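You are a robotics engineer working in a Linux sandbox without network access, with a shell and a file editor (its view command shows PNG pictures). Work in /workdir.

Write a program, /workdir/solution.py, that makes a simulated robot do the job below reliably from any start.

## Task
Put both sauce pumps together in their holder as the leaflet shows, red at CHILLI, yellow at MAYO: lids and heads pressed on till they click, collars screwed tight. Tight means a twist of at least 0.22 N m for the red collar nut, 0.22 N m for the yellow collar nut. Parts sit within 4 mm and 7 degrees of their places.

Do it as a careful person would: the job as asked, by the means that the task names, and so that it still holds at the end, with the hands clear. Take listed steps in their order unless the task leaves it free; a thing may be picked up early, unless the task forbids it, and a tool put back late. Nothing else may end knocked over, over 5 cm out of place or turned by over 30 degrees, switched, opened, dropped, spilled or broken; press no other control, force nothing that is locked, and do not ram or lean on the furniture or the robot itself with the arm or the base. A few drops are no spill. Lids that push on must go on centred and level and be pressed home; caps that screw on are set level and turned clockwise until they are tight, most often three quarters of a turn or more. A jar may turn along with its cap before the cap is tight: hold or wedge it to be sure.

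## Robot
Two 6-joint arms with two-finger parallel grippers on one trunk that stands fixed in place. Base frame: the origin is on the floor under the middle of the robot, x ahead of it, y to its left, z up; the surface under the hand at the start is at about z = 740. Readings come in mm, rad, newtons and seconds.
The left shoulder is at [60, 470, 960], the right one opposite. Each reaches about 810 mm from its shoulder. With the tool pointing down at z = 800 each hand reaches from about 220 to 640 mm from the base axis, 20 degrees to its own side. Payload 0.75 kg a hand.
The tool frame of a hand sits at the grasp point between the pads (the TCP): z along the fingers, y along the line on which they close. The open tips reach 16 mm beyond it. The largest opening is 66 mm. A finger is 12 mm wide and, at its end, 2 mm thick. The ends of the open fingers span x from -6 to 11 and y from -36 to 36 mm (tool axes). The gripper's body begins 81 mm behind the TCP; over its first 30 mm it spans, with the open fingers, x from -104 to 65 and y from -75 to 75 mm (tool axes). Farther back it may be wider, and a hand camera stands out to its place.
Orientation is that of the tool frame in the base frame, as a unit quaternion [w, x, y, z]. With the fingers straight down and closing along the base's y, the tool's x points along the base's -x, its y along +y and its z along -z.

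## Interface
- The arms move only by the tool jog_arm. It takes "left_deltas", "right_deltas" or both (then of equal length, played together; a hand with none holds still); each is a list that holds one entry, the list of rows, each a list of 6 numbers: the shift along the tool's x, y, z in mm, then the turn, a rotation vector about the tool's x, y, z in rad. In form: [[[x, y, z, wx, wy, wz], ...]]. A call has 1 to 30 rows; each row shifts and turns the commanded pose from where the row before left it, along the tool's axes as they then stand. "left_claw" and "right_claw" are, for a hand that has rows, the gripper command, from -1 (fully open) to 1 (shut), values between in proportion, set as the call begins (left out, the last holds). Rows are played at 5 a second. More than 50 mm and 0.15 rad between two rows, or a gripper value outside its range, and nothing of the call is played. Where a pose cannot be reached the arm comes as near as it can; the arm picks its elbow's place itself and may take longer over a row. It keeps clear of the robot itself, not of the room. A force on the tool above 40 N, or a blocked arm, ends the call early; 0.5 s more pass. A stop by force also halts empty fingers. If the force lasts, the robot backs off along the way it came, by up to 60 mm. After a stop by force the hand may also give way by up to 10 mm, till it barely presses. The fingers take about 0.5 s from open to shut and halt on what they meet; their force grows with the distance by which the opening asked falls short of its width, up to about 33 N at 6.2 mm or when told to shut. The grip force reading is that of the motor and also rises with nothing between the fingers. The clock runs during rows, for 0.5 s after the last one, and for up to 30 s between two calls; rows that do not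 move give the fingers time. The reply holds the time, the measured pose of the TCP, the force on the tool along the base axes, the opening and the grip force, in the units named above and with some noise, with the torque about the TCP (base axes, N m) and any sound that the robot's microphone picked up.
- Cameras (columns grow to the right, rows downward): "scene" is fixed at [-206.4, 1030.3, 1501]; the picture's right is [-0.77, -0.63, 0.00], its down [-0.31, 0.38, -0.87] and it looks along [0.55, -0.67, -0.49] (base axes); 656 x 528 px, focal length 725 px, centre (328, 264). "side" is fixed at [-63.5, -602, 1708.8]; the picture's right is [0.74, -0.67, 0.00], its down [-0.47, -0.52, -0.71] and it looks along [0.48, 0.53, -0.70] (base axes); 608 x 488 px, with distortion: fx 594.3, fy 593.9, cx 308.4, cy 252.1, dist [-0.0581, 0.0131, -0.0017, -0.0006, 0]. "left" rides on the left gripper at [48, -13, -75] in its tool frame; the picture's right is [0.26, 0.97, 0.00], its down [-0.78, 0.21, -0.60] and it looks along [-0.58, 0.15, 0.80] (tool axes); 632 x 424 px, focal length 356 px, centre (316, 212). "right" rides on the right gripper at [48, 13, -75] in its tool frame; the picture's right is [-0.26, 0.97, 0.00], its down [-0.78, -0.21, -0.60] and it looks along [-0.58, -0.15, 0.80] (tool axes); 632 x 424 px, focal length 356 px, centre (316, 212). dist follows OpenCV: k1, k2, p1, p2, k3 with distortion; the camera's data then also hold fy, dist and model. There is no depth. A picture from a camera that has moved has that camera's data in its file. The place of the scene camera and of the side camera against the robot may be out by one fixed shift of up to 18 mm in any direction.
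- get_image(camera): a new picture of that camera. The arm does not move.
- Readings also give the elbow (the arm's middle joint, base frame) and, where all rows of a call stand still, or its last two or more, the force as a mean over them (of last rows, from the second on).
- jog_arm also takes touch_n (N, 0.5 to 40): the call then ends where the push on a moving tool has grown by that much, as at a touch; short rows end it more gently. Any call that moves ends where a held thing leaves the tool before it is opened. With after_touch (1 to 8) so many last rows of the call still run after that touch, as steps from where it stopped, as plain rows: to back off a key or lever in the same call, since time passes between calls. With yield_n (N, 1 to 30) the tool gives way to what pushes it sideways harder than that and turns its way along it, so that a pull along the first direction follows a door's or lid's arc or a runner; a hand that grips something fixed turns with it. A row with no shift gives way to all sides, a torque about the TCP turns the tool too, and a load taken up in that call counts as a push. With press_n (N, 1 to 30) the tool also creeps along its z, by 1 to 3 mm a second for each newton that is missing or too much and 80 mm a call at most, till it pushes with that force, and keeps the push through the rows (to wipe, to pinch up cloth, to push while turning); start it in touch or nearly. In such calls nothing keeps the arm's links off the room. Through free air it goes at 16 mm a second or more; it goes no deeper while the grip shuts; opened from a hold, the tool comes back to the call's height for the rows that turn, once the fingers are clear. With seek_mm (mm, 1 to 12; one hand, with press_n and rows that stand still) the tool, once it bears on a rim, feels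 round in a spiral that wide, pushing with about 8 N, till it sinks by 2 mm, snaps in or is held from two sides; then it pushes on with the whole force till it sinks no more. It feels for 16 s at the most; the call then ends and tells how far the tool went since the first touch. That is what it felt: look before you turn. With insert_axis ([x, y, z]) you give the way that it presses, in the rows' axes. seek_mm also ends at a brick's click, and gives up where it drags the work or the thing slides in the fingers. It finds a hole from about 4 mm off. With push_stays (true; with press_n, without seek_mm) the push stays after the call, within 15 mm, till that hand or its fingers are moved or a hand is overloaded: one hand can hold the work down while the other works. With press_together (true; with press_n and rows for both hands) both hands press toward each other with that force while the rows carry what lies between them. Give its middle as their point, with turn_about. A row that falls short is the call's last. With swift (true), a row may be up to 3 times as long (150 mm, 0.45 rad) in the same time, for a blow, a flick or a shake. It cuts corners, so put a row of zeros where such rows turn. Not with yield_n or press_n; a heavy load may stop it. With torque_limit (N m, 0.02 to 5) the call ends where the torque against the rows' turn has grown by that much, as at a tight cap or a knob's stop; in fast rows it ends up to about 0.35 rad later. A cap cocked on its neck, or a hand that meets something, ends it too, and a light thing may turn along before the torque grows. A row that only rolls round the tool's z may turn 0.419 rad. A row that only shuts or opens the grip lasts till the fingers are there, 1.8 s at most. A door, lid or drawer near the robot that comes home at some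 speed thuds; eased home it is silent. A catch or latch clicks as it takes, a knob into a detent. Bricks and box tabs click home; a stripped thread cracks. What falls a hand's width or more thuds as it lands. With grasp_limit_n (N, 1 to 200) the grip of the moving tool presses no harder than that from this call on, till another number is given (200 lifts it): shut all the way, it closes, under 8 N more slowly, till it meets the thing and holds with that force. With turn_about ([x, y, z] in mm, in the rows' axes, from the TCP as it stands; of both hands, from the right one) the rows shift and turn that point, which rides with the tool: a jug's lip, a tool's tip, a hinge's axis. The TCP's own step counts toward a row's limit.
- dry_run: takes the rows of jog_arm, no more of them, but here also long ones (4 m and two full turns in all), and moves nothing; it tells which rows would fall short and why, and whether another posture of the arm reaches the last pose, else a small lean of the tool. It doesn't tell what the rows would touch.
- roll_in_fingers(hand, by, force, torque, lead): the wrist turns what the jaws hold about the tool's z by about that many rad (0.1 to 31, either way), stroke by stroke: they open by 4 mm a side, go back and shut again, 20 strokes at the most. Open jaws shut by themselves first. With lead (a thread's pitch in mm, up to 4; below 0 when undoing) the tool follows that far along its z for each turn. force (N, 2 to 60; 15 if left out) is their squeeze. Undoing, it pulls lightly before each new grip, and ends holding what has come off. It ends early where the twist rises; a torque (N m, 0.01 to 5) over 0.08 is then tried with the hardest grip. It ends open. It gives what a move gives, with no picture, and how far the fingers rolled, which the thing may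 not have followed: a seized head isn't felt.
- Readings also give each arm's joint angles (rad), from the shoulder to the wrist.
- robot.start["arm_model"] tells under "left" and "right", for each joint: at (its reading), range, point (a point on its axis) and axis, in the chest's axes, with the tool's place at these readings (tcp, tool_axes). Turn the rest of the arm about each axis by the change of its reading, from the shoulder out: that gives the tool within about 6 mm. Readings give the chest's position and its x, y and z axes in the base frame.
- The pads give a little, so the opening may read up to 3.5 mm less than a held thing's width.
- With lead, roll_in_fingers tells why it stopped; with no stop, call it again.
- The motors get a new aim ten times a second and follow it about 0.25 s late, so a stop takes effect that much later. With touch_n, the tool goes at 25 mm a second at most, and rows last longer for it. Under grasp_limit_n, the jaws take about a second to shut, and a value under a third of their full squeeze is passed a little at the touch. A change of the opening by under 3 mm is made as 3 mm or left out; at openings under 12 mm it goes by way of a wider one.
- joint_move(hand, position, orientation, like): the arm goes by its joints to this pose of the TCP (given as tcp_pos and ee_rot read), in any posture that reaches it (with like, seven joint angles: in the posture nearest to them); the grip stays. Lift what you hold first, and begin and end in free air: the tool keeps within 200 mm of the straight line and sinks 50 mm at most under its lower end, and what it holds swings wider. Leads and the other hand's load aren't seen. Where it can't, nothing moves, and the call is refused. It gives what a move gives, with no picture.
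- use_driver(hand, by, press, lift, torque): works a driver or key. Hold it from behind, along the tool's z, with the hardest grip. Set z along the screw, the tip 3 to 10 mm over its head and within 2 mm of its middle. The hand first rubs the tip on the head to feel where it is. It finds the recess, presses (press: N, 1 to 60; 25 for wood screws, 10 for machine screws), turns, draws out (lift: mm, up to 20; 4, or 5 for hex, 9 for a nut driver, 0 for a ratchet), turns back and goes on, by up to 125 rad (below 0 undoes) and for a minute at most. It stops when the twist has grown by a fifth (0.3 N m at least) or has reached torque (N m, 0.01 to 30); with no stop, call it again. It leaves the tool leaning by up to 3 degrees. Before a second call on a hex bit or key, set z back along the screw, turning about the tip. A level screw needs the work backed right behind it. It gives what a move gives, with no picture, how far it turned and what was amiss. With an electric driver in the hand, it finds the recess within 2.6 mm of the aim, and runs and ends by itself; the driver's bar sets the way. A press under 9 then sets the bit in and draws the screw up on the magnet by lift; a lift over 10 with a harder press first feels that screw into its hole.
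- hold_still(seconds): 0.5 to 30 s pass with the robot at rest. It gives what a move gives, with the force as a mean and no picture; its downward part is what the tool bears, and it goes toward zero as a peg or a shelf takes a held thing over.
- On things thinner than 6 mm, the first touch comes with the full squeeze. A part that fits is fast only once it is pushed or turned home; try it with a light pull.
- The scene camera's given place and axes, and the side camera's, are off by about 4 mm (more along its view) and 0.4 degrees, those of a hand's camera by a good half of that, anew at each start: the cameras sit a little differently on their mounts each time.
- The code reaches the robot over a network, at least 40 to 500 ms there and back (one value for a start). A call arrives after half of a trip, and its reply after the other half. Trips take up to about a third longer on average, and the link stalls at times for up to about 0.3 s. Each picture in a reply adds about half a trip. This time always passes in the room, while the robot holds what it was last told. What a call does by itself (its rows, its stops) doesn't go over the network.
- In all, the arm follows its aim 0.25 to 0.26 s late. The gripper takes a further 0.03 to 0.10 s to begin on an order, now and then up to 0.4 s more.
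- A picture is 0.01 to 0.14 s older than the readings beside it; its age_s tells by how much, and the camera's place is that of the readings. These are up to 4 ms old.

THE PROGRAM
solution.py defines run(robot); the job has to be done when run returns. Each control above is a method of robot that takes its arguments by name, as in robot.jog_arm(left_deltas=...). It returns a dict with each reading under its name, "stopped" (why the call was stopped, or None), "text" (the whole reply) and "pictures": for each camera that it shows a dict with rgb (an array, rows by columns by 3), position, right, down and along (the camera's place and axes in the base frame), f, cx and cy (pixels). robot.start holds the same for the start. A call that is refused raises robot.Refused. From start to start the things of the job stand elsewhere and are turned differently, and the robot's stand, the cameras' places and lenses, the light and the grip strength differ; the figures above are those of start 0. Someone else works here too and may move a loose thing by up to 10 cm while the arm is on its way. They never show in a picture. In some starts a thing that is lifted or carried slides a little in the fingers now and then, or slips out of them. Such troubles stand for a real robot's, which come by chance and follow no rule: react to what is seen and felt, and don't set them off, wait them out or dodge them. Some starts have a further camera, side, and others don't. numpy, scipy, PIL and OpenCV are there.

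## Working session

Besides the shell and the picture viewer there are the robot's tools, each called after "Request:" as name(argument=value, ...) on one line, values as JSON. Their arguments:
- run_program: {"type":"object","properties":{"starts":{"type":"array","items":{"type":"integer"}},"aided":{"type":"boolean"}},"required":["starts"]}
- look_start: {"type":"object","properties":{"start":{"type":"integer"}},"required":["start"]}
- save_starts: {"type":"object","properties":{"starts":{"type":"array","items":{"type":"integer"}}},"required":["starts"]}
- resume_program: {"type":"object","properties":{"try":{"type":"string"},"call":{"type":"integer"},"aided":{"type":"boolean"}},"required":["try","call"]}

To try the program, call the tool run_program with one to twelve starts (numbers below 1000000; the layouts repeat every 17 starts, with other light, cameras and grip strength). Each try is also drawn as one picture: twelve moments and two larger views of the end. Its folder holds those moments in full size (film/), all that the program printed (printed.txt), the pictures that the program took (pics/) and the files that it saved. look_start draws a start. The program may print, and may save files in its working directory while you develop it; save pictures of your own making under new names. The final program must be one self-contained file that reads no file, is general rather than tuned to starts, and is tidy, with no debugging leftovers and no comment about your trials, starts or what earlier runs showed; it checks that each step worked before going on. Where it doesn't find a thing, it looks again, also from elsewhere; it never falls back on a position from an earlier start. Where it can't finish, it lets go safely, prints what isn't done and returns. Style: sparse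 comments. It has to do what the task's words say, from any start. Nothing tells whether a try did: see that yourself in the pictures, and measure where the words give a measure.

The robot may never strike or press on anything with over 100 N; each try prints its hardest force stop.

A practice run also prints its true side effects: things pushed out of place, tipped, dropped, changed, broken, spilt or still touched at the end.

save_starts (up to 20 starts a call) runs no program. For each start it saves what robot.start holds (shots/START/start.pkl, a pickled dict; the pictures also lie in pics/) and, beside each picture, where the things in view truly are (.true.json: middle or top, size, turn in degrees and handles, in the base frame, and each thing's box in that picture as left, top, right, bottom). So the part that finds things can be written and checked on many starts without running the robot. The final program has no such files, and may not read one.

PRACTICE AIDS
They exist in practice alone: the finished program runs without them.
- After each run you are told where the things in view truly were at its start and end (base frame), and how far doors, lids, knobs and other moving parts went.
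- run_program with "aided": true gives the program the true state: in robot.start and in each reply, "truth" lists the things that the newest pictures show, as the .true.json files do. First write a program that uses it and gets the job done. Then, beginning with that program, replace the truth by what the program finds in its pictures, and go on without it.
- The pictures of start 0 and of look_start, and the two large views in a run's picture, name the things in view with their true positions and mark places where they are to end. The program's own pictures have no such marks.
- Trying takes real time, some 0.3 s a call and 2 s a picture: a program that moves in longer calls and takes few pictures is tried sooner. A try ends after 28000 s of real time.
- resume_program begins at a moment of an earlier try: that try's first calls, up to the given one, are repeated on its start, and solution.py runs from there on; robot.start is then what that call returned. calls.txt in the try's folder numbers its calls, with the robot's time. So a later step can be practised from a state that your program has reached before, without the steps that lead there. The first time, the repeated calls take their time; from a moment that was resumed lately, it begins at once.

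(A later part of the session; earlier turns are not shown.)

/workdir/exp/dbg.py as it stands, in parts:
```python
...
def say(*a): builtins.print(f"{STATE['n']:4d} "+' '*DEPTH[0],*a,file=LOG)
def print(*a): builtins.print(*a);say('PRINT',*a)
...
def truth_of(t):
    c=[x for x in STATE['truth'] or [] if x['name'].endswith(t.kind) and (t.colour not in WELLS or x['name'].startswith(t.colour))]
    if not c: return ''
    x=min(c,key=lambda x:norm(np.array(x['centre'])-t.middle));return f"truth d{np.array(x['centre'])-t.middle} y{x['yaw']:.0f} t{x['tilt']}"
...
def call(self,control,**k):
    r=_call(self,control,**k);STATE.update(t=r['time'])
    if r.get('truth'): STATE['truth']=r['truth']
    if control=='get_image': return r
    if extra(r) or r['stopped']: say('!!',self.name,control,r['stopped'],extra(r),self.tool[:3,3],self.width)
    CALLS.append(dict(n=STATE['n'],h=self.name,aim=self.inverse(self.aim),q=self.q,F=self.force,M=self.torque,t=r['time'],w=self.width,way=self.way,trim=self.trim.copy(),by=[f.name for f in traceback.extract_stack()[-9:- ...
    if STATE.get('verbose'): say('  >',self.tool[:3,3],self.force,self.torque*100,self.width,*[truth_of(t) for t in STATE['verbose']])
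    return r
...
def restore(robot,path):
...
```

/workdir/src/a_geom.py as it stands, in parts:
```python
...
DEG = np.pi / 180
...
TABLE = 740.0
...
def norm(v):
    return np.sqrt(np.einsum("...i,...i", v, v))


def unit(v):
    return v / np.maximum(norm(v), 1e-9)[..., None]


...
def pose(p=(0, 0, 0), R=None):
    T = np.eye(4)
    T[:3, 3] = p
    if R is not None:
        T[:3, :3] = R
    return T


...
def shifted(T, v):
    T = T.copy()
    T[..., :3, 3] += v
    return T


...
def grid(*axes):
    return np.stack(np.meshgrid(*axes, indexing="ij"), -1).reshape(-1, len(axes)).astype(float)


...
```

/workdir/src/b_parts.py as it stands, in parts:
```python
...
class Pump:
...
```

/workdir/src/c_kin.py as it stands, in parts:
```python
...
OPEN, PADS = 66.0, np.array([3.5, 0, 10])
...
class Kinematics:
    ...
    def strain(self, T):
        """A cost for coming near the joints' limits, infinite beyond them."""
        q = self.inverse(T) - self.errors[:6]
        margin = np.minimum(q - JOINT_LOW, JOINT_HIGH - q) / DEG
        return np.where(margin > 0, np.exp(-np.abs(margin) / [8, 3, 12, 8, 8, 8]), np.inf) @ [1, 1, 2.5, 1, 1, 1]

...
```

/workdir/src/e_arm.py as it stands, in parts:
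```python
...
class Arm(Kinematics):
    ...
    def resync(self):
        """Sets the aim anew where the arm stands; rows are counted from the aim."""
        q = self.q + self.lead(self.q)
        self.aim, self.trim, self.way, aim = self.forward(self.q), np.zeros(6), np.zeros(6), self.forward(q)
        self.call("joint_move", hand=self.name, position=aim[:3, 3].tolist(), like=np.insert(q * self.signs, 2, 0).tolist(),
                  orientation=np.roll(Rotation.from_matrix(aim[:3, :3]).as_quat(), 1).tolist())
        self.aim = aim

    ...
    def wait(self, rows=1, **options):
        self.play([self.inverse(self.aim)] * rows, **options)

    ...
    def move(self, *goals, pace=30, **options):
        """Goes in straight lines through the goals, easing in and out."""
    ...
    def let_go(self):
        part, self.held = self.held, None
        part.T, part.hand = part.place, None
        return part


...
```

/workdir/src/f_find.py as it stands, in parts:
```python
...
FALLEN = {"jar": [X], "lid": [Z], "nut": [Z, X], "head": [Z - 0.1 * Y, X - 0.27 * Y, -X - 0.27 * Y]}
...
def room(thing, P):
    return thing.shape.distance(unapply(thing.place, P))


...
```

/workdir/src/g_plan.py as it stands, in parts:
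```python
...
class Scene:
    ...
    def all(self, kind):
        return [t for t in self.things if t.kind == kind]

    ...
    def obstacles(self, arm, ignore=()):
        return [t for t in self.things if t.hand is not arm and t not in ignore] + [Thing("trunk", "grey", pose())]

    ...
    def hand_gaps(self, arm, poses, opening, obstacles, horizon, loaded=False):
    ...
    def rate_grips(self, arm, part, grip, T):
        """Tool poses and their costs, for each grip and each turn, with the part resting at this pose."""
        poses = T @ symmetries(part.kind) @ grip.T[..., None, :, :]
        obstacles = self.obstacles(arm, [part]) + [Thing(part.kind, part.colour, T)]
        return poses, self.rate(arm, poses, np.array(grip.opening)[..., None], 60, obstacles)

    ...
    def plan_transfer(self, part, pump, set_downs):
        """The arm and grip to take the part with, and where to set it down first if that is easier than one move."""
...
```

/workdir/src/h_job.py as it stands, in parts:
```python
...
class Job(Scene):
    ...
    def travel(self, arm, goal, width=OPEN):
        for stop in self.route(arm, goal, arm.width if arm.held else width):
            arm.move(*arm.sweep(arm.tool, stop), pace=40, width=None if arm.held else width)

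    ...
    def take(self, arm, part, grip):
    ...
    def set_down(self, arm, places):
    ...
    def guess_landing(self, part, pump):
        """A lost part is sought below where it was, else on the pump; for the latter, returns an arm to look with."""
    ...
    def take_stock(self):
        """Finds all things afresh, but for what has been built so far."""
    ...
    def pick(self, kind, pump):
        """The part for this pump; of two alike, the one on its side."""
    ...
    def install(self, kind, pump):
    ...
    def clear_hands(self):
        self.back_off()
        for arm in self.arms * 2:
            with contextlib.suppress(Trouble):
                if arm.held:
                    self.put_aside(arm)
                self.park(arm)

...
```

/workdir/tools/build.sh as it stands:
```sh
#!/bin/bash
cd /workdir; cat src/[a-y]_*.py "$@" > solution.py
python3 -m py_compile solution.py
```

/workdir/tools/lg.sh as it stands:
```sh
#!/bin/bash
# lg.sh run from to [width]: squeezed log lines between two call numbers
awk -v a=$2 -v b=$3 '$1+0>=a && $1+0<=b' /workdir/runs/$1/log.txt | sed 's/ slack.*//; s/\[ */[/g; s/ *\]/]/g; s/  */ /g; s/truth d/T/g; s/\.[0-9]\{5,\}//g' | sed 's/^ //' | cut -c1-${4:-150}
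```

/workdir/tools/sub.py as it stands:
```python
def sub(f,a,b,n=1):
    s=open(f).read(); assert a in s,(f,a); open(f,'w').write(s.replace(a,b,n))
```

```bash
cd /workdir && cat exp/dbg.py exp/x.py; cat tools/mock.py; nproc; df -h . | tail -1
```

```text
# ======== debugging only
import pickle, sys, time, traceback, builtins, resource
np.set_printoptions(suppress=True,linewidth=200,precision=1)
LOG=open('log.txt','w',buffering=1);DEPTH=[0];STATE=dict(truth=None,t=0,n=0,pics=0,fits=0);CALLS=[]
def say(*a): builtins.print(f"{STATE['n']:4d} "+' '*DEPTH[0],*a,file=LOG)
def print(*a): builtins.print(*a);say('PRINT',*a)
def extra(r): return [t for t in r['text'].split('\n') if not t.startswith(('time','left_','right_','chest','left joints','right joints','stop'))]
def lean_of(a): return angle_between(a.tool[:3,2],-Z)/DEG
def truth_of(t):
    c=[x for x in STATE['truth'] or [] if x['name'].endswith(t.kind) and (t.colour not in WELLS or x['name'].startswith(t.colour))]
    if not c: return ''
    x=min(c,key=lambda x:norm(np.array(x['centre'])-t.middle));return f"truth d{np.array(x['centre'])-t.middle} y{x['yaw']:.0f} t{x['tilt']}"
_call=Arm.call
def call(self,control,**k):
    r=_call(self,control,**k);STATE.update(t=r['time'])
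    if r.get('truth'): STATE['truth']=r['truth']
    if control=='get_image': return r
    if extra(r) or r['stopped']: say('!!',self.name,control,r['stopped'],extra(r),self.tool[:3,3],self.width)
    CALLS.append(dict(n=STATE['n'],h=self.name,aim=self.inverse(self.aim),q=self.q,F=self.force,M=self.torque,t=r['time'],w=self.width,way=self.way,trim=self.trim.copy(),by=[f.name for f in traceback.extract_stack()[-9:-2] if f.name!='g']))
    if STATE.get('verbose'): say('  >',self.tool[:3,3],self.force,self.torque*100,self.width,*[truth_of(t) for t in STATE['verbose']])
    return r
Arm.call=call
_look=Arm.look
def look(self):
    v=_look(self);v.n=STATE['n'];return v
Arm.look=look
def pack(v): return dict(n=v.n,h=v.arm.name,q=v.q,mount=v.mount,f=v.f,centre=v.centre,other_q=v.other_q,clear=cv2.imencode('.png',v.clear)[1])
def crop(v,ts,things,n=300):
    t=ts[0];u=v.project(apply(v.frame_of(t)@t.T,t.shape.hull));u=np.clip(u,0,[632,424]);c=(u.min(0)+u.max(0))/2;s=n/((u.max(0)-u.min(0)).max()*1.3+70)
    M=np.array([[-s,0,n/2+s*c[0]],[0,-s,n/2+s*c[1]]]);o=cv2.warpAffine((255*(v.rgb[...,::-1]/255)**.7).astype(np.uint8),M,(n,n),flags=cv2.INTER_CUBIC)
    for t,col in zip(ts,[(0,255,0)]+[(255,255,0)]*9):
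        for x in v.outline(t,things,6)[1]: cv2.circle(o,tuple(np.rint((M[:,:2]@x+M[:,2])*16).astype(int)),11,col,-1,cv2.LINE_AA,4)
    cv2.putText(o,str(v.n),(3,14),0,.5,(255,0,255),1);return o
def snapshot(tag,ts,views,before):
    J=STATE['job'];os.makedirs('dbg',exist_ok=True);name=f"dbg/{STATE['n']:04d}_{tag}_{ts[0].kind}"
    if views: cv2.imwrite(name+'.jpg',np.hstack([crop(v,ts,J.things) for v in views[:3]]))
    pickle.dump(dict(views=[pack(v) for v in views],errors=[a.errors for a in J.arms],cast=[a.cast for a in J.arms],drift=[a.drift for a in J.arms],ts=[J.things.index(t) for t in ts],before=before,
        things=[(t.kind,t.colour,t.T,t.hand and t.hand.name) for t in J.things],truth=STATE['truth']),open(name+'.pkl','wb'))
_fit,_match=fit,match
def fit(spreads,views,*a,**k):
    by=sys._getframe(1).f_code.co_name;r=_fit(spreads,views,*a,**k)
    if by=='track': by=sys._getframe(2).f_code.co_name
    if by=='check_surroundings': say('around',*[f'{t.kind} {s:.2f}/{n:.0f}' for t,(s,n) in r.items() if n>15 and s<.35])
    elif by not in('match','recognise'):
        B=STATE['before'];J=STATE['job']
        say('fit',' | '.join(f"{t.kind} {r[t][0]:.2f}/{r[t][1]:.0f} d{offset(t.T,B[J.things.index(t)])/[1,1,1,DEG,DEG,DEG]}" for t in spreads),'slack',*[v.slack[:3] for v in views]);snapshot(by,list(spreads),views,B)
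        if STATE['truth']: say('   ',' | '.join(f"{t.kind} T{angle_between(t.axis,Z)/DEG:.0f} {truth_of(t)}" for t in spreads))
    return r
def match(t,spread,views,*a,**k):
    by=sys._getframe(1).f_code.co_name;b=t.T;r=_match(t,spread,views,*a,**k)
    if by=='match_resting': by=sys._getframe(2).f_code.co_name
    if by=='likeliest_pose': say(f'rival {t} {r:.2f}/{sum(len(v.outline(t,a[0])[0]) for v in views)} T{t.tilt/DEG:.0f}',truth_of(t))
    elif by!='best':
        say(f'match {t} {r:.2f} d{offset(t.T,b)/[1,1,1,DEG,DEG,DEG]}',truth_of(t))
        if by=='confirm': snapshot(by,[t],views,STATE['before'])
    return r
_gl=gleams
def gleams(k,b,v):
    q=np.quantile;o=[]
    def f(*a): o.append(q(*a));return o[-1]
    np.quantile=f
    try: _gl('ball',b,v);_gl('spring',b,v)
    finally: np.quantile=q
    say('gleams',k,[round(float(x),2) for x in o]);return _gl(k,b,v)
def wrap_method(cls,name,after=None):
    f=getattr(cls,name)
    def g(self,*a,**k):
        if name=='install' and a[0]==globals().get('STOP_AT'): raise Trouble('stop')
        if name in('install','feed','fasten','insert','tighten'): save(self,name)
        if cls.__name__=='Job': STATE['job']=self;STATE['before']=[t.T for t in self.things]
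        args=' '.join(x.name if isinstance(x,Arm) else str(x) for x in a if isinstance(x,(Arm,Thing,str,int,float)))
        if not after: say(name,args,f"[t={STATE['t']:.0f}]" if DEPTH[0]==0 else '')
        DEPTH[0]+=1;n=STATE['n']
        if name in VERBOSE:
            t=a[0] if isinstance(a[0],Thing) else a[0].held;STATE['verbose']=[x for x in self.things if t and x.colour==t.colour and x.kind in(t.kind,'lid')]
        try: r=f(self,*a,**k)
        finally:
            DEPTH[0]-=1
            if name in VERBOSE: STATE['verbose']=None
        if after: say(name,args,f"({STATE['n']-n})",after(self,a,k,r))
        return r
    setattr(cls,name,g)
VERBOSE=('tighten','press')
for _n in 'install hand_over fit_part take_stock fasten locate take set_down insert feed press screw tighten survey back_off press_home aim_spout'.split():
    if hasattr(Job,_n): wrap_method(Job,_n)
wrap_method(Job,'inspect',lambda s,a,k,r:f'lean {lean_of(a[0]):.0f}')
wrap_method(Job,'confirm',lambda s,a,k,r:r)
wrap_method(Job,'check_seat',lambda s,a,k,r:f'{r} {offset(a[1].T,a[2].seat(a[1].kind))/[1,1,1,DEG,DEG,DEG]}')
wrap_method(Job,'begin',lambda s,a,k,r:f'{a[0].arm.name} {a[0].angle/DEG:.0f} lean {lean_of(a[0].arm):.0f}')
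wrap_method(Job,'touch',lambda s,a,k,r:f'{a[0].arm.name} lean {lean_of(a[0].arm):.0f}')
wrap_method(Job,'shut',lambda s,a,k,r:a[0].width)
wrap_method(Arm,'dip',lambda s,a,k,r:f'{r:.1f} F{s.force} '+(truth_of(s.held) if s.held else ''))
wrap_method(Job,'reach_round',lambda s,a,k,r:f'lean {lean_of(a[0]):.0f} miss {a[0].miss(a[1],10*Z)[:3]}')
wrap_method(Arm,'settle',lambda s,a,k,r:s.miss(a[0],a[1] if len(a)>1 else 16*Z)/[1,1,1,DEG,DEG,DEG])
wrap_method(Arm,'descend',lambda s,a,k,r:f'{s.miss(a[0],a[1])[:3]} F{s.force} '+(truth_of(s.held) if s.held else ''))
wrap_method(Search,'best',lambda s,a,k,r:f'{r} {r.middle} {np.round(sorted(-100*f[0] for f in r.note)[:3])}' if r else None)
def save(J,tag):
    os.makedirs('state',exist_ok=True)
    pickle.dump(dict(arms=[{k:v for k,v in vars(a).items() if k not in('other','held','robot')} for a in J.arms],
        things=[(t.kind,t.colour,t.T,t.sure,t.hand and t.hand.name,t.grip and tuple(t.grip)) for t in J.things],fast=[t.fast for t in J.things],setter=[t.setter and t.setter.name for t in J.things],
        pumps=[{k:J.things.index(t) for k,t in p.parts.items()} for p in J.pumps]),open(f"state/{STATE['n']}_{tag}.pkl",'wb'))
def restore(robot,path):
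    D=pickle.load(open('/workdir/'+path,'rb'));robot.start=pickle.load(open('/workdir/shots/2/start.pkl','rb'));J=Job(robot);A={a.name:a for a in J.arms}
    for a,d in zip(J.arms,D['arms']): vars(a).update(d)
    for k,c,T,sure,h,g in D['things']:
        t=Thing(k,c,T);t.sure,t.hand,t.grip=sure,A.get(h),g and Grip(*(*g,False)[:5]);J.things.append(t)
        if h: A[h].held=t
    for t,f in zip(J.things,D.get('fast',())): t.fast=f
    J.holder=J.all('holder')[0];J.pumps=[Pump(c,J.holder) for c in WELLS]
    for p,d in zip(J.pumps,D['pumps']): p.parts={k:J.things[i] for k,i in d.items()}
    for t,h in zip(J.things,D.get('setter') or [t in J.fitted() and 'left' for t in J.things]): t.setter=A.get(h)
    J.stale=False
    STATE.update(n=int(path.split('/')[-1].split('_')[0]),job=J,before=[t.T for t in J.things]);return J
class Counted:
    def __init__(s,robot): s.real,s.start,s.Refused=robot,robot.start,robot.Refused
    def __getattr__(s,name):
        def f(**k):
            STATE['n']+=1;return getattr(s.real,name)(**k)
        return f
_run=run
def run(robot):
    robot=Counted(robot)
    if globals().get('RESUME') and _run.__name__=='run':
        J=restore(robot,RESUME);globals()['Job']=lambda r:J
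    try: _run(robot)
    except Exception as e: say(traceback.format_exc());builtins.print("CRASH",repr(e))
    finally:
        pickle.dump(CALLS,open('calls.pkl','wb'));say(f"END t={STATE['t']:.0f} cpu={time.process_time():.0f} mem={resource.getrusage(0).ru_maxrss//1024}")
_bo=Job.back_off;TR=[0]
def back_off(self,*a):
    TR[0]+=1
    if TR[0]>9 or STATE['n']>2600: raise SystemError('too many troubles')
    _bo(self,*a)
Job.back_off=back_off
# control-flow smoke test of solution.py: ideal joints, stubbed vision.  mock.py SCENE [trouble probability] [seed]
import sys,os,pickle,random
os.makedirs('/tmp/mock',exist_ok=True);os.chdir('/tmp/mock')
src=open('/workdir/solution.py').read();main,mark,rest=src.partition('# ======== debugging only')
exec(compile(main,'/workdir/solution.py','exec'))
st=pickle.load(open('/workdir/shots/2/start.pkl','rb'));e,c,TT=pickle.load(open(f'/workdir/runs/scene{sys.argv[1]}.pkl','rb'))
PT=float(sys.argv[2]) if len(sys.argv)>2 else 0;random.seed(int(sys.argv[3]) if len(sys.argv)>3 else 0)
ARMS={};JOB=[];N=[0,0]
_ai=Arm.__init__
def ai(s,*a): _ai(s,*a);ARMS[s.name]=s;s.gw=0;s.push=0*Z
Arm.__init__=ai
_fo=Arm.follow
def fo(s,path,push=0*Z,**k): s.push=push;_fo(s,path,push,**k)
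Arm.follow=fo
_ji=Job.__init__
def ji(s,r): _ji(s,r);JOB.append(s)
Job.__init__=ji
_sh=Job.shut
def sh(s,arm,grip): arm.gw=grip.width;_sh(s,arm,grip)
Job.shut=sh
def recognise(arms,views,known):
    if known: return JOB[0].things
    for a,x,y in zip(arms,e,c): a.errors,a.cast=x,y
    return [Thing(k,col,T@pose(7*Z*(k=='ball'))) for k,col,T in TT]
def keep(f,things_of,result):
    def g(*a,**k):
        ts=things_of(a);T=[t.T for t in ts]
        if random.random()<.03: f(*a,**k)
        for t,x in zip(ts,T): t.T=x
        return result(ts)
    return g
align=keep(align,lambda a:a[0],lambda ts:None);fit=keep(fit,lambda a:list(a[0]),lambda ts:dict.fromkeys(ts,(.1 if random.random()<3*PT else .7,100)));match=keep(match,lambda a:[a[0]],lambda ts:.1 if random.random()<5*PT else .7)
for n in ('gleams',):
    if n in globals(): globals()[n]=keep(globals()[n],lambda a:[],lambda ts:random.random()>20*PT)
class Robot:
    start=st
    class Refused(Exception): pass
    def reply(s,name,k):
        a=ARMS[name];N[0]+=1;aim=a.inverse(a.aim);mid=aim-a.lead(aim,0,a.push);pl=a.lead(aim,1)-a.lead(aim);q=np.clip(a.q,mid-pl,mid+pl);w=a.width
        if name+'_claw' in k:
            w=(1-k[name+'_claw'])*33
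            if w==0: w=a.gw
            a.gw=0
        bad=random.random()<PT and 'hand' not in k
        if a.held and random.random()<PT: w=0
        return {'time':N[0],'stopped':'force' if bad else None,'text':'heard: a click' if -a.push[2]>14 and random.random()<.3 else 'time',name+'_joint angles':np.insert(q*a.signs,2,0),name+'_tcp_pos':a.forward(q)[:3,3],
            name+'_gripper_width':w,name+'_force':[0,0,0],name+'_torque':[0,0,.5*(45<w<52)]}
    def jog_arm(s,**k): return s.reply('left' if 'left_deltas' in k else 'right',k)
    def joint_move(s,**k): return s.reply(k['hand'],k)
    def dry_run(s,**k): N[0]+=1;return {'text':'every row is in reach'}
    def get_image(s,camera):
        N[1]+=1;a=ARMS[camera];T=a.forward(a.q)@a.mount
        return {'pictures':{camera:dict(st['pictures'][camera],position=T[:3,3],right=T[:3,0],down=T[:3,1],along=T[:3,2])}}
exec(compile('\n'*main.count('\n')+mark+rest,'/workdir/solution.py','exec'))
if 'TR' in globals(): TR[0]=-999
run(Robot());print('calls',N)
2
/dev/vda        252G  5.8G   76G   8% /
```

```bash
cd /workdir && (time timeout 280 python3 tools/mock.py 114) 2>&1 | tail -8; (time timeout 280 python3 tools/mock.py 114 0.004 3) 2>&1 | tail -22
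```

```text
The red pump is assembled.
The yellow pump is assembled.
calls [1094, 162]

real	1m23.092s
user	1m21.013s
sys	0m1.834s
the red lid slipped out of the fingers; trying again
the tray has been moved; trying again
the tray has been moved; trying again
force; trying again
the red head slipped out of the fingers; trying again
The red pump is assembled.
The yellow pump is assembled.
calls [1342, 220]

real	1m8.282s
user	1m7.170s
sys	0m1.041s
```

```bash
cd /workdir && cat exp/head.py | head -40; ls runs/048_start219/state | sort -n | tail -5; tools/lg.sh 048_start219 836 862 170; sed -n 850,860p runs/048_start219/calls.txt | cut -c1-150
```

```text
def _run(robot):
    J=restore(robot,'runs/037_start11/state/1390_feed.pkl');arm=J.arms[0];pump=J.pumps[0];part=arm.held
    for a in J.arms: a.resync()
    def tr(tag): builtins.print(tag,f'{part.tilt/DEG:.1f}',truth_of(part)[7:],truth_of(pump.parts['plunger'])[-8:])
    def press(self,a,t,f):
        if not a.held: tr('before');p(self,a,t,f);tr('pressed');return
        T=a.tool;c=t.at(7)
        for ang in (8,6,3):
            a.move(turned(T,rot(ang*DEG*unit(T[:3,0]*[1,1,0])),c));a.settle(turned(T,rot(ang*DEG*unit(T[:3,0]*[1,1,0])),c),t.T[:3,3],depth=4,tries=2);p(self,a,t,21);tr(ang)
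            if a.clicked: break
    p=Job.press;Job.press=press;Job.hover=lambda *a:None
    cs=Job.check_seat
    def check(*a): r=cs(*a);tr('seen');return r
    Job.check_seat=check
    J.insert(arm,pump);tr('released')
    J.fasten(arm,part,pump);tr('end')
1917_feed.pkl
2174_insert.pkl
2194_feed.pkl
2389_insert.pkl
2405_feed.pkl
838 match yellow plunger 0.82 d[0.7 -1. 0.2 -0. 0.6 -0.9] T[-1.7 -1.8 -1.6] y-79 t0
838 confirm yellow plunger (0) True
838 fit plunger 0.92/124 d[0.7 -0.7 0. 0.1 0.7 -0.9] | holder 0.81/82 d[1.2 1.5 0. 0. 0. 0.5] | jar 0.97/15 d[0.8 -1.2 0.3 -0.3 -0.4 -0.] | lid 0.64/71 d[0.4 -1.2 -0.4 -0
838 plunger T1 T[-1.7 -2. -1.5] y-79 t0 | holder T0 T[-3. -2.5 -0.5] y-93 t0 | jar T0 T[-2.6 -1. 0.] y-88 t0 | lid T0 T[-3. -0.5 0.1] y-102 t0 | barrel T0 T[-2.7 -1.4 0.4
838 match yellow plunger 0.81 d[-0.1 -0.2 0. -0. 0. -0.2] T[-1.6 -1.9 -1.5] y-79 t0
838 confirm yellow plunger (0) True
838 check_seat left yellow plunger (5) True [-0.5 0.8 1.2 0.6 0.7 38.3]
838 install nut [t=1120]
838 fit_part red nut 
838 take left red nut 
846 match red nut 0.85 d[-0.9 0.6 0. -0. 0. 0.3] T[-3.2 -2.3 -0.4] y-90 t0
846 confirm red nut (0) True
846 around
849 settle (2) [0.3 -0.7 2.3 0. 0.4 -0.1]
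852 settle (2) [0.3 -0.1 0.2 0.3 -0.6 0.2]
852 reach_round left (6) lean 16 miss [0.2 -0.1 0.2]
853 shut left (1) 50.1
854 insert left 
856 !! left jog_arm stopped in row 8 (left hand): the held thing left the tool; the commanded pose is now the measured one ['heard: thud'] [491.6 242.3 971.7] 0.0
857 PRINT the red nut slipped out of the fingers; trying again
857 back_off 
857 fit_part red nut 
857 locate red nut 
850 1139.2 s jog_arm
851 1139.9 s jog_arm
852 1140.7 s jog_arm
853 1142.2 s jog_arm
854 1144.2 s jog_arm
855 1144.3 s dry_run
856 1146.5 s jog_arm
857 1147.2 s joint_move
858 1149.5 s jog_arm
859 1150.2 s jog_arm
860 1150.3 s get_image
```

```bash
cd /workdir && cat > exp/flip.py <<'E'
def _run(robot):
    J=restore(robot,'runs/048_start219/state/854_insert.pkl');arm=J.arms[0];pump=J.pumps[0]
    STATE['n']=857
    arm.call('hold_still',seconds=0.5)
    for a in J.arms: a.resync()
    part=arm.let_go();part.setter=J.guess_landing(part,pump)
    J.install('nut',pump);J.clear_hands()
E
tools/build.sh exp/dbg.py exp/x.py exp/flip.py
```

```text
(no output)
```

Request:
resume_program(try="048_start219", call=857, aided=true)

```text
start 219: the program ran to its end; ended at 1659 s after 346 calls; force stops 0; side effects: none; picture: runs/049_start219/film.png
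truly, at the start (base frame, mm): twin pump holder middle [486.0, 32.0, 767.0], turned -93.0 degrees; red banded jar middle [661.0, 471.0, 803.0], turned -90.0 degrees; pump barrel middle [566.0, 485.0, 812.0], turned -90.0 degrees; valve ball middle [383.0, 457.0, 747.0], turned 67.0 degrees; return spring middle [760.0, 521.0, 750.0], turned 94.0 degrees; red plunger middle [552.0, -242.0, 786.0], turned 72.0 degrees; yellow banded jar middle [661.0, -219.0, 803.0], turned -90.0 degrees; pump barrel middle [592.0, -167.0, 774.0], turned 175.0 degrees; valve ball middle [387.0, -203.0, 747.0], turned -3.0 degrees; return spring middle [540.0, -325.0, 772.0], turned 82.0 degrees; yellow plunger middle [527.0, 431.0, 786.0], turned -87.0 degrees; red jar lid middle [661.0, -331.0, 762.0], turned -90.0 degrees; red collar nut middle [466.0, 483.0, 759.0], turned -90.0 degrees; red spout head middle [497.0, 262.0, 753.0], turned 66.0 degrees; yellow jar lid middle [661.0, 359.0, 762.0], turned -90.0 degrees; yellow collar nut middle [370.0, -273.0, 751.0], turned 76.0 degrees
truly, at the end (base frame, mm): twin pump holder middle [486.0, 32.0, 767.0], turned -93.0 degrees; red banded jar middle [490.0, 89.0, 803.0], turned 160.0 degrees; pump barrel middle [490.0, 89.0, 823.0], turned 174.0 degrees; return spring middle [491.0, 89.0, 848.0], turned 56.0 degrees; red plunger middle [490.0, 88.0, 910.0], turned -45.0 degrees; yellow banded jar middle [483.0, -27.0, 803.0], turned -88.0 degrees; pump barrel middle [483.0, -27.0, 823.0], turned 138.0 degrees; return spring middle [483.0, -28.0, 848.0], turned 146.0 degrees; yellow plunger middle [484.0, -27.0, 910.0], turned -79.0 degrees; red jar lid middle [490.0, 89.0, 865.0], turned 178.0 degrees; red collar nut middle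 [490.0, 89.0, 881.0], turned -65.0 degrees; red spout head middle [497.0, 262.0, 753.0], turned 66.0 degrees; yellow jar lid middle [483.0, -27.0, 865.0], turned -102.0 degrees; yellow collar nut middle [370.0, -273.0, 751.0], turned 76.0 degrees; yellow spout head middle [399.0, -340.0, 757.0], turned 85.0 degrees; teal t-shirt middle [361.0, -669.0, 784.0], its own corners (two of the hem, then the upper outer ends) [[373.0, -738.0, 741.0], [369.0, -528.0, 749.0], [422.0, -615.0, 741.0], [412.0, -654.0, 741.0]], the middle of its top edge [434.0, -599.0, 741.0], 14% lying open
```

```bash
cd /workdir; tools/lg.sh 049_start219 857 1010 190 | grep -v settle; cat runs/049_start219/printed.txt
```

```text
860 install nut [t=1150]
860 fit_part red nut 
860 locate red nut 
877 around
877 best (0) red nut [453. 392. 759.5] [-31. -5.]
877 best (0) red nut [452.5 391.6 759.2] [-44. -5.]
877 rival red nut 0.10/336 T5 T[-41.3 142.3 5.4] y121 t180
877 rival red nut 0.72/200 T0 T[-3. -2. -0.5] y121 t180
877 rival red nut 0.85/269 T179 T[-2.5 -1.6 -0.2] y121 t180
877 match red nut 0.85 d[-0. 0. 0. 0. 0. 0.2] T[-2.5 -1.6 -0.2] y121 t180
877 confirm red nut (0) True
895 around
895 best (0) red nut [453.7 391.8 759.4] [-47. -5.]
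895 best (0) red nut [453.7 391.5 758.7] [-55. -5.]
895 rival red nut 0.90/463 T180 T[-3.4 -1.5 -0.1] y121 t180
895 rival red nut 0.81/369 T0 T[-3.7 -1.7 -0.2] y121 t180
895 rival red nut 0.91/457 T179 T[-3.7 -1.4 0.3] y121 t180
895 match red nut 0.91 d[-0. -0. 0. -0. 0. -0.7] T[-3.6 -1.4 0.2] y121 t180
895 confirm red nut (0) True
895 take left red nut 
899 match red nut 0.82 d[-0.5 -0.6 0. 0.1 0. -0.] T[-3.1 -0.8 0.2] y121 t180
899 confirm red nut 0.26 (0) True
899 around
903 reach_round left (4) lean 1 miss [0.1 0.7 0.6]
904 shut left (1) 50.7
905 hand_over left 
919 match red nut 0.75 d[0.1 -0.3 -0.4 0.7 0.2 0.1] T[-2.5 -1.2 -0.7] y171 t110
919 match red nut 0.82 d[0. -0. -0. 0. -0. -0.] T[-3.4 -2.8 -1.] y171 t110
919 inspect left (12) lean 70
924 match red nut 0.83 d[0.5 0.1 -0.2 0.2 -0.2 -0.6] T[-2.8 -2.6 -1.6] y172 t110
924 match red nut 0.81 d[0. 0. 0. 0.1 -0.1 -0.] T[-2.8 -2.8 -2.2] y172 t110
924 inspect left (4) lean 71
928 reach_round right (4) lean 101 miss [0.6 -0.3 -0.4]
929 shut right (1) 50.7
931 set_down right 
944 match red nut 0.85 d[0.7 0.4 -6.4 0.2 1.1 -0.2] T[-0.4 0. -1.8] y-56 t1
944 match red nut 0.85 d[0. -0. -0. 0. 0. -0.] T[0.2 0.2 -2.6] y-56 t1
944 inspect right (6) lean 8
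952 descend (1) [0.9 -1. -2.9] F[0.1 -0.2 10.] T[-1. -0.2 -1.9] y-56 t0
954 locate red nut 
972 around
972 best (0) red nut [289.7 2.1 751.8] [-51. -5.]
972 best (0) red nut [289.3 2.6 753.3] [-34. -5.]
972 rival red nut 0.88/376 T0 T[-1.7 -1.2 -0.8] y-56 t0
972 rival red nut 0.89/376 T0 T[-1.7 -1.1 -1.1] y-56 t0
972 rival red nut 0.59/511 T179 T[-1.2 -1.6 -2.3] y-56 t0
972 match red nut 0.90 d[-0. 0. 0.2 0.1 0.1 1.2] T[-1.7 -1.1 -1.3] y-56 t0
972 confirm red nut (0) True
972 take left red nut 
976 match red nut 0.87 d[-0.2 0.1 0.2 0. 0. -3.4] T[-1.5 -1.2 -1.5] y-56 t0
976 confirm red nut 0.26 (0) True
976 around
979 reach_round left (3) lean 16 miss [-0.2 1. 0.]
980 shut left (1) 50.7
981 insert left 
999 match red nut 0.74 d[-0.5 0.1 -1.9 -0.2 0.3 -0.3] T[-2.6 -2.8 -1.2] y42 t1
999 match red nut 0.84 d[-0. 0. 0. -0. -0. 0.] T[-2.8 -2.7 -0.5] y42 t1
999 fit nut 0.81/261 d[-0.5 0.1 -1.9 -0.3 0.4 -0.3] | holder 0.82/118 d[-2.8 -0.8 0. -0. 0. -0.6] | jar 0.92/100 d[-2.3 -1.5 0. 0.4 -0.3 -0.1] | lid 0.74/206 d[-1.4 -1.4 -0.7 -0.1 -0.6 -0.1]
999 nut T1 T[-2.2 -2.7 -0.3] y42 t1 | holder T0 T[-0.2 -1.7 -0.5] y-93 t0 | jar T0 T[-1.8 -2.2 -0.1] y-107 t0 | lid T0 T[-2.3 -1.9 0.2] y-85 t0 | barrel T0 T[-2.2 -1. 0.8] y-87 t0 | plunger 
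999 inspect left (15) lean 16
999 feed left plunger 0 4 
1001 dip 944 (1) -0.4 F[0.1 -0.5 1.1] T[-2. -2. -0.3] y42 t1
1002 descend (1) [1.3 -0.2 2.1] F[1.1 -0.8 0.3] T[-2.1 -1.4 -0.5] y42 t1
1002 feed left plunger 17.5 0.8 
1007 dip 944 (2) 4.3 F[-2.3 1.7 5.9] T[-2.7 -1.2 -0.5] y42 t1
```

View /workdir/runs/049_start219/film.png

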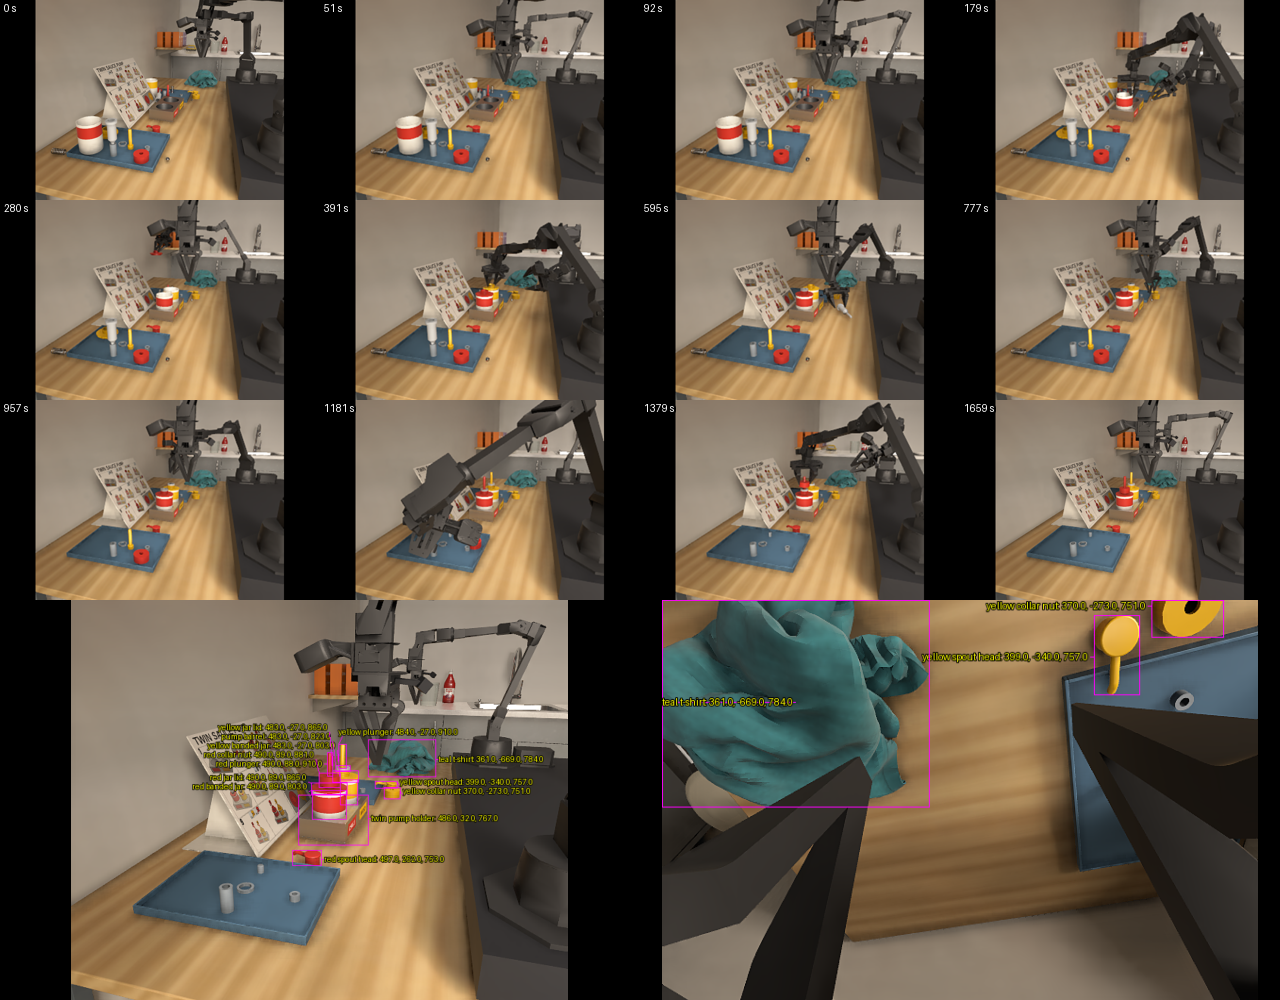

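```bash
cd /workdir && cat > exp/topple.py <<'E'
def _run(robot):
    J=Job(robot);J.take_stock();rng=np.random.default_rng(1)
    def topple(part,down):
        arm,grip,_=J.plan_transfer(part,J.pumps[0],9);J.take(arm,part,grip)
        P=np.tile(pose(),(6000,1,1));P[:,:3,:3]=Rotation.random(len(P),1).as_matrix()
        spots=grid(np.arange(300,560,30),arm.side*np.arange(100,400,30),[TABLE+30]);free=np.min([room(t,spots) for t in J.things if t is not part and t.kind!='tray']+[room(t,spots)+40 for t in J.all('tray')],0)
        s=spots[(np.minimum(free,110)-.2*abs(spots[:,0]-400)).argmax()]
        P[:,:3,3]=s+rng.uniform((-10,-10,0),(10,10,110),(len(P),3))
        d=(P@part.T)[:,2,:3]@unit(down);c=arm.strain(P)+12*np.arccos(-d)+P[:,2,3]/20
        k=np.argsort(c)[:400];g=J.hand_gaps(arm,P[k],OPEN,J.obstacles(arm),20,True).min(1);T=P[k[g>9][0]]
        J.travel(arm,T);say('drop',part,round(part.tilt/DEG),part.foot);arm.let_go();arm.wait(5,width=OPEN)
        arm.move(shifted(T@pose(-70*Z),25*Z),pace=15);arm.wait(8);part.T=shifted(part.T,(TABLE-part.foot)*Z);part.sure=False
    Job.rate_fitting=lambda s,arm,part,grip,pump:s.rate_grips(arm,part,grip,HOME[0])
    def insert(s,arm,pump): s.set_down(arm,[HOME[0]])
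    Job.insert=insert;Job.fasten=lambda *a:True;Job.fitted=lambda s:[]
    Pump.seat=lambda s,k:HOME[0]
    for kind,p,way in (('head',0,0),('head',1,1),('lid',0,0),('nut',1,1),('jar',1,0)):
        pump=J.pumps[p];part=J.pick(kind,pump);HOME=[part.T];TR[0]=5
        try:
            topple(part,FALLEN[kind][way]);J.install(kind,pump);part=J.pick(kind,pump);part.setter=None;builtins.print('OK',part,truth_of(part))
        except (Trouble,SystemError) as e: builtins.print('FAIL',part,e,truth_of(part));TR[0]=0;J.clear_hands()
    J.clear_hands()
E
tools/build.sh exp/dbg.py exp/x.py exp/topple.py; timeout 400 python3 tools/mock.py 114 2>&1 | tail -12; grep drop /tmp/mock/log.txt
```

```text
OK red head 
OK yellow head 
OK red lid 
OK yellow nut 
OK yellow jar 
calls [575, 100]
 104  drop red head 113 822.7616416118215
 238  drop yellow head 86 816.2012913494069
 370  drop red lid 119 827.8601196213395
 499  drop yellow nut 86 841.9300075672962
 624  drop yellow jar 80 771.9698104202155
```

Request:
run_program(starts=[221], aided=true)

```text
start 221: the program ran to its end; ended at 892 s after 538 calls; force stops 0; side effects: none; picture: runs/050_start221/film.png
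truly, at the start (base frame, mm): twin pump holder middle [480.0, 108.0, 767.0], turned 151.0 degrees; red banded jar middle [717.0, 480.0, 803.0], turned 92.0 degrees; pump barrel middle [616.0, 485.0, 812.0], turned -90.0 degrees; valve ball middle [440.0, 281.0, 747.0], turned 23.0 degrees; return spring middle [609.0, 365.0, 772.0], turned 12.0 degrees; red plunger middle [624.0, -144.0, 778.0], turned 7.0 degrees; yellow banded jar middle [711.0, -219.0, 803.0], turned -90.0 degrees; pump barrel middle [625.0, -251.0, 769.0], turned -33.0 degrees; valve ball middle [488.0, -230.0, 755.0], turned 167.0 degrees; return spring middle [584.0, -372.0, 772.0], turned 57.0 degrees; yellow plunger middle [616.0, 415.0, 786.0], turned -90.0 degrees; red jar lid middle [711.0, -331.0, 762.0], turned -90.0 degrees; red collar nut middle [516.0, 483.0, 759.0], turned -90.0 degrees; red spout head middle [340.0, 312.0, 753.0], turned -114.0 degrees; yellow jar lid middle [711.0, 359.0, 762.0], turned -90.0 degrees; yellow collar nut middle [336.0, -182.0, 751.0], turned -171.0 degrees
truly, at the end (base frame, mm): twin pump holder middle [480.0, 108.0, 767.0], turned 151.0 degrees; red banded jar middle [717.0, 480.0, 803.0], turned 92.0 degrees; pump barrel middle [616.0, 485.0, 812.0], turned -90.0 degrees; valve ball middle [440.0, 281.0, 747.0], turned 23.0 degrees; return spring middle [609.0, 365.0, 772.0], turned 12.0 degrees; red plunger middle [624.0, -144.0, 778.0], turned 7.0 degrees; yellow banded jar middle [711.0, -219.0, 803.0], turned -90.0 degrees; pump barrel middle [613.0, -235.0, 763.0], turned -30.0 degrees; valve ball middle [488.0, -230.0, 755.0], turned 167.0 degrees; return spring middle [584.0, -372.0, 772.0], turned 57.0 degrees; yellow plunger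 middle [616.0, 415.0, 786.0], turned -90.0 degrees; red jar lid middle [335.0, -359.0, 754.0], turned -72.0 degrees; red collar nut middle [516.0, 483.0, 759.0], turned -90.0 degrees; red spout head middle [339.0, 311.0, 753.0], turned -113.0 degrees; yellow jar lid middle [711.0, 359.0, 762.0], turned -90.0 degrees; yellow collar nut middle [339.0, -121.0, 751.0], turned 168.0 degrees
OK red head truth d[ 2.4  1.3 -0.1] y-113 t0
the barrel has been moved; trying again
OK yellow head 
FAIL red lid the right arm fell short truth d[ -61.9  -36.5 -100.5] y-72 t180
CRASH ValueError('<<run_path>.Thing object at 0x7f8ca5785270> is not in list')
```

```bash
cd /workdir; cat runs/050_start221/printed.txt; tools/lg.sh 050_start221 0 3000 150 | grep -E "drop|rival|PRINT|hand_over|!!|take |reach_round|shut|descend|Error" | head -120
```

```text
OK red head truth d[ 2.4  1.3 -0.1] y-113 t0
the barrel has been moved; trying again
OK yellow head 
FAIL red lid the right arm fell short truth d[ -61.9  -36.5 -100.5] y-72 t180
CRASH ValueError('<<run_path>.Thing object at 0x7f8ca5785270> is not in list')
88 take left red head [t=107]
98 reach_round left (3) lean 1 miss [0.2 -0.9 0.7]
99 shut left (1) 31.5
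107 drop red head 111 817
108 !! left jog_arm None ['heard: thud'] [362.6 369. 863.2] 66.1
122 rival red head 0.12/403 T113 T[17.1 54.5 -20.3] y-178 t180
122 rival red head 0.39/368 T0 T[1.6 1.6 -0.4] y-178 t180
122 rival red head 0.43/367 T3 T[1.8 1.3 -0.4] y-178 t180
122 rival red head 0.68/379 T180 T[2.1 0.8 -0.1] y-178 t180
136 rival red head 0.61/425 T180 T[2. 2.5 -0.5] y-178 t180
136 rival red head 0.32/392 T0 T[5.5 3.3 -0.4] y-178 t180
136 rival red head 0.33/392 T5 T[4.4 2.4 -0.] y-178 t180
136 rival red head 0.60/424 T180 T[1.9 2.6 -0.5] y-178 t180
136 take left red head 
146 reach_round left (4) lean 1 miss [-0.5 -0.3 0.2]
147 shut left (1) 7.6
148 hand_over left 
172 reach_round right (3) lean 64 miss [0.7 -0.7 -0.4]
173 shut right (1) 31.2
192 descend (1) [-1.7 -1.3 -2.2] F[-1.2 -1.1 0.7] T[4.3 3.7 2.] y-90 t1
209 rival red head 0.70/382 T0 T[4.8 1.9 -0.1] y-89 t0
209 rival red head 0.71/382 T0 T[4.8 1.9 0.1] y-89 t0
209 rival red head 0.41/409 T177 T[4. 1.6 0.9] y-89 t0
209 rival red head 0.42/411 T178 T[4.2 2. 0.4] y-89 t0
209 take left red head 
218 reach_round left (5) lean 0 miss [0.3 -0.6 0.2]
219 shut left (1) 31.2
235 descend (2) [-0.1 -0.5 -1.1] F[-5.7 4.9 15.4] T[2.3 0.8 0.3] y-113 t1
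237 take right yellow head [t=390]
248 reach_round right (4) lean 3 miss [0.6 -0.1 0.5]
249 shut right (1) 31.5
253 drop yellow head 89 823
271 PRINT the barrel has been moved; trying again
373 rival yellow head 0.26/407 T3 
373 rival yellow head 0.29/406 T3 
373 rival yellow head 0.25/405 T0 
373 rival yellow head 0.30/398 T7 
373 rival yellow head 0.77/416 T84 
373 take right yellow head 
382 reach_round right (5) lean 9 miss [-0.2 -0.6 -0.7]
383 shut right (1) 7.6
384 hand_over right 
415 reach_round left (2) lean 56 miss [-0.6 0.6 0.2]
416 shut left (1) 31.5
439 descend (2) [0.2 0.5 0.2] F[1.5 -1.7 7.6] 
453 rival yellow head 0.59/377 T0 
453 rival yellow head 0.58/377 T0 
453 rival yellow head 0.35/406 T171 
453 take right yellow head 
466 reach_round right (6) lean 0 miss [-0.5 0. 0.4]
467 shut right (1) 31.9
487 descend (1) [0.6 -0.1 -0.6] F[-0.9 -0.7 4.6] 
489 take right red lid [t=809]
501 reach_round right (8) lean 33 miss [1.1 -0. 1.6]
502 shut right (1) 37.2
509 drop red lid 129 821
511 !! right jog_arm None ["right hand out of reach, approached as far as the arm can: row 4 (row 4: the arm would meet the robot's body; short by 9.0
519 take right yellow nut [t=856]
528 reach_round right (4) lean 0 miss [0.2 -0.5 0.4]
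529 shut right (1) 50.2
535 drop yellow nut 75 805
ValueError: <<run_path>.Thing object at 0x7f8ca5785270> is not in list
```

```bash
cd /workdir && tail -22 runs/050_start221/log.txt | cut -c1-160; for d in runs/048_* runs/049* runs/050*; do echo $d $(ls -l --time-style=+%H:%M $d/film.png | awk '{print $6}') $(tail -1 $d/log.txt); done
```

```text
 524   around ball 0.31/30
 526    settle  (1) [ 0.5  0.4  2.7 -0.1  0.1 -0.2]
 528    settle  (1) [ 0.2 -0.5  0.4 -0.4  0.   0.2]
 528   reach_round right (4) lean 0 miss [ 0.2 -0.5  0.4]
 529   shut right (1) 50.2
 535  drop yellow nut 75 805.377027539485
 538  Traceback (most recent call last):
  File "solution.py", line 2265, in run
    try: _run(robot)
         ~~~~^^^^^^^
  File "solution.py", line 2294, in _run
    topple(part,FALLEN[kind][way]);J.install(kind,pump);part=J.pick(kind,pump);part.setter=None;builtins.print('OK',part,truth_of(part))
                                   ~~~~~~~~~^^^^^^^^^^^
  File "solution.py", line 2209, in g
    if name in('install','feed','fasten','insert','tighten'): save(self,name)
                                                              ~~~~^^^^^^^^^^^
  File "solution.py", line 2241, in save
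    pumps=[{k:J.things.index(t) for k,t in p.parts.items()} for p in J.pumps]),open(f"state/{STATE['n']}_{tag}.pkl",'wb'))
              ~~~~~~~~~~~~~~^^^
ValueError: <<run_path>.Thing object at 0x7f8ca5785270> is not in list

 538  END t=892 cpu=114 mem=294
runs/048_start209 00:00 1711 END t=2534 cpu=177 mem=288
runs/048_start211 00:00 875 END t=1440 cpu=185 mem=292
runs/048_start213 00:00 1287 END t=1937 cpu=175 mem=292
runs/048_start214 00:00 2602 END t=4091 cpu=268 mem=295
runs/048_start217 00:00 1746 END t=2923 cpu=188 mem=304
runs/048_start218 00:00 1912 END t=2750 cpu=220 mem=298
runs/048_start219 00:00 2622 END t=3380 cpu=279 mem=306
runs/048_start220 00:00 1582 END t=2426 cpu=156 mem=295
runs/049_start219 00:00 1203 END t=1658 cpu=17 mem=183
runs/050_start221 00:00 538 END t=892 cpu=114 mem=294
```

```bash
cd /workdir && python3 - <<'E'
import sys; sys.path.insert(0,'tools')
from sub import sub
sub('exp/topple.py','''def _run(robot):
    J=Job(robot)''','''_whole=_run
def _run(robot):
    h=[t for t in robot.start.get('truth',[]) if 'holder' in t['name']]
    if not h or norm(np.array(h[0]['centre'][:2])-[480,108])>2: return _whole(robot)
    J=Job(robot)''')
sub('exp/topple.py',"(('head',0,0),('head',1,1),('lid',0,0),('nut',1,1),('jar',1,0))","(('lid',0,0),('nut',1,1),('jar',1,0),('lid',1,0),('jar',0,0))")
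sub('exp/topple.py',"part.setter=None;","part.setter=None;pump.parts.clear();")
sub('exp/topple.py',"        arm.move(shifted(T@pose(-70*Z),25*Z),pace=15);arm.wait(8)","        with contextlib.suppress(Trouble): arm.move(shifted(T@pose(-30*Z),15*Z),pace=15)\n        arm.wait(8)")
E
sed -i 's/2600/2300/' exp/x.py; tools/build.sh exp/dbg.py exp/x.py exp/topple.py; timeout 400 python3 tools/mock.py 114 2>&1 | tail -3; cp -r src src_bak5
```

```text
The red pump is assembled.
The yellow pump is assembled.
calls [1094, 162]
```

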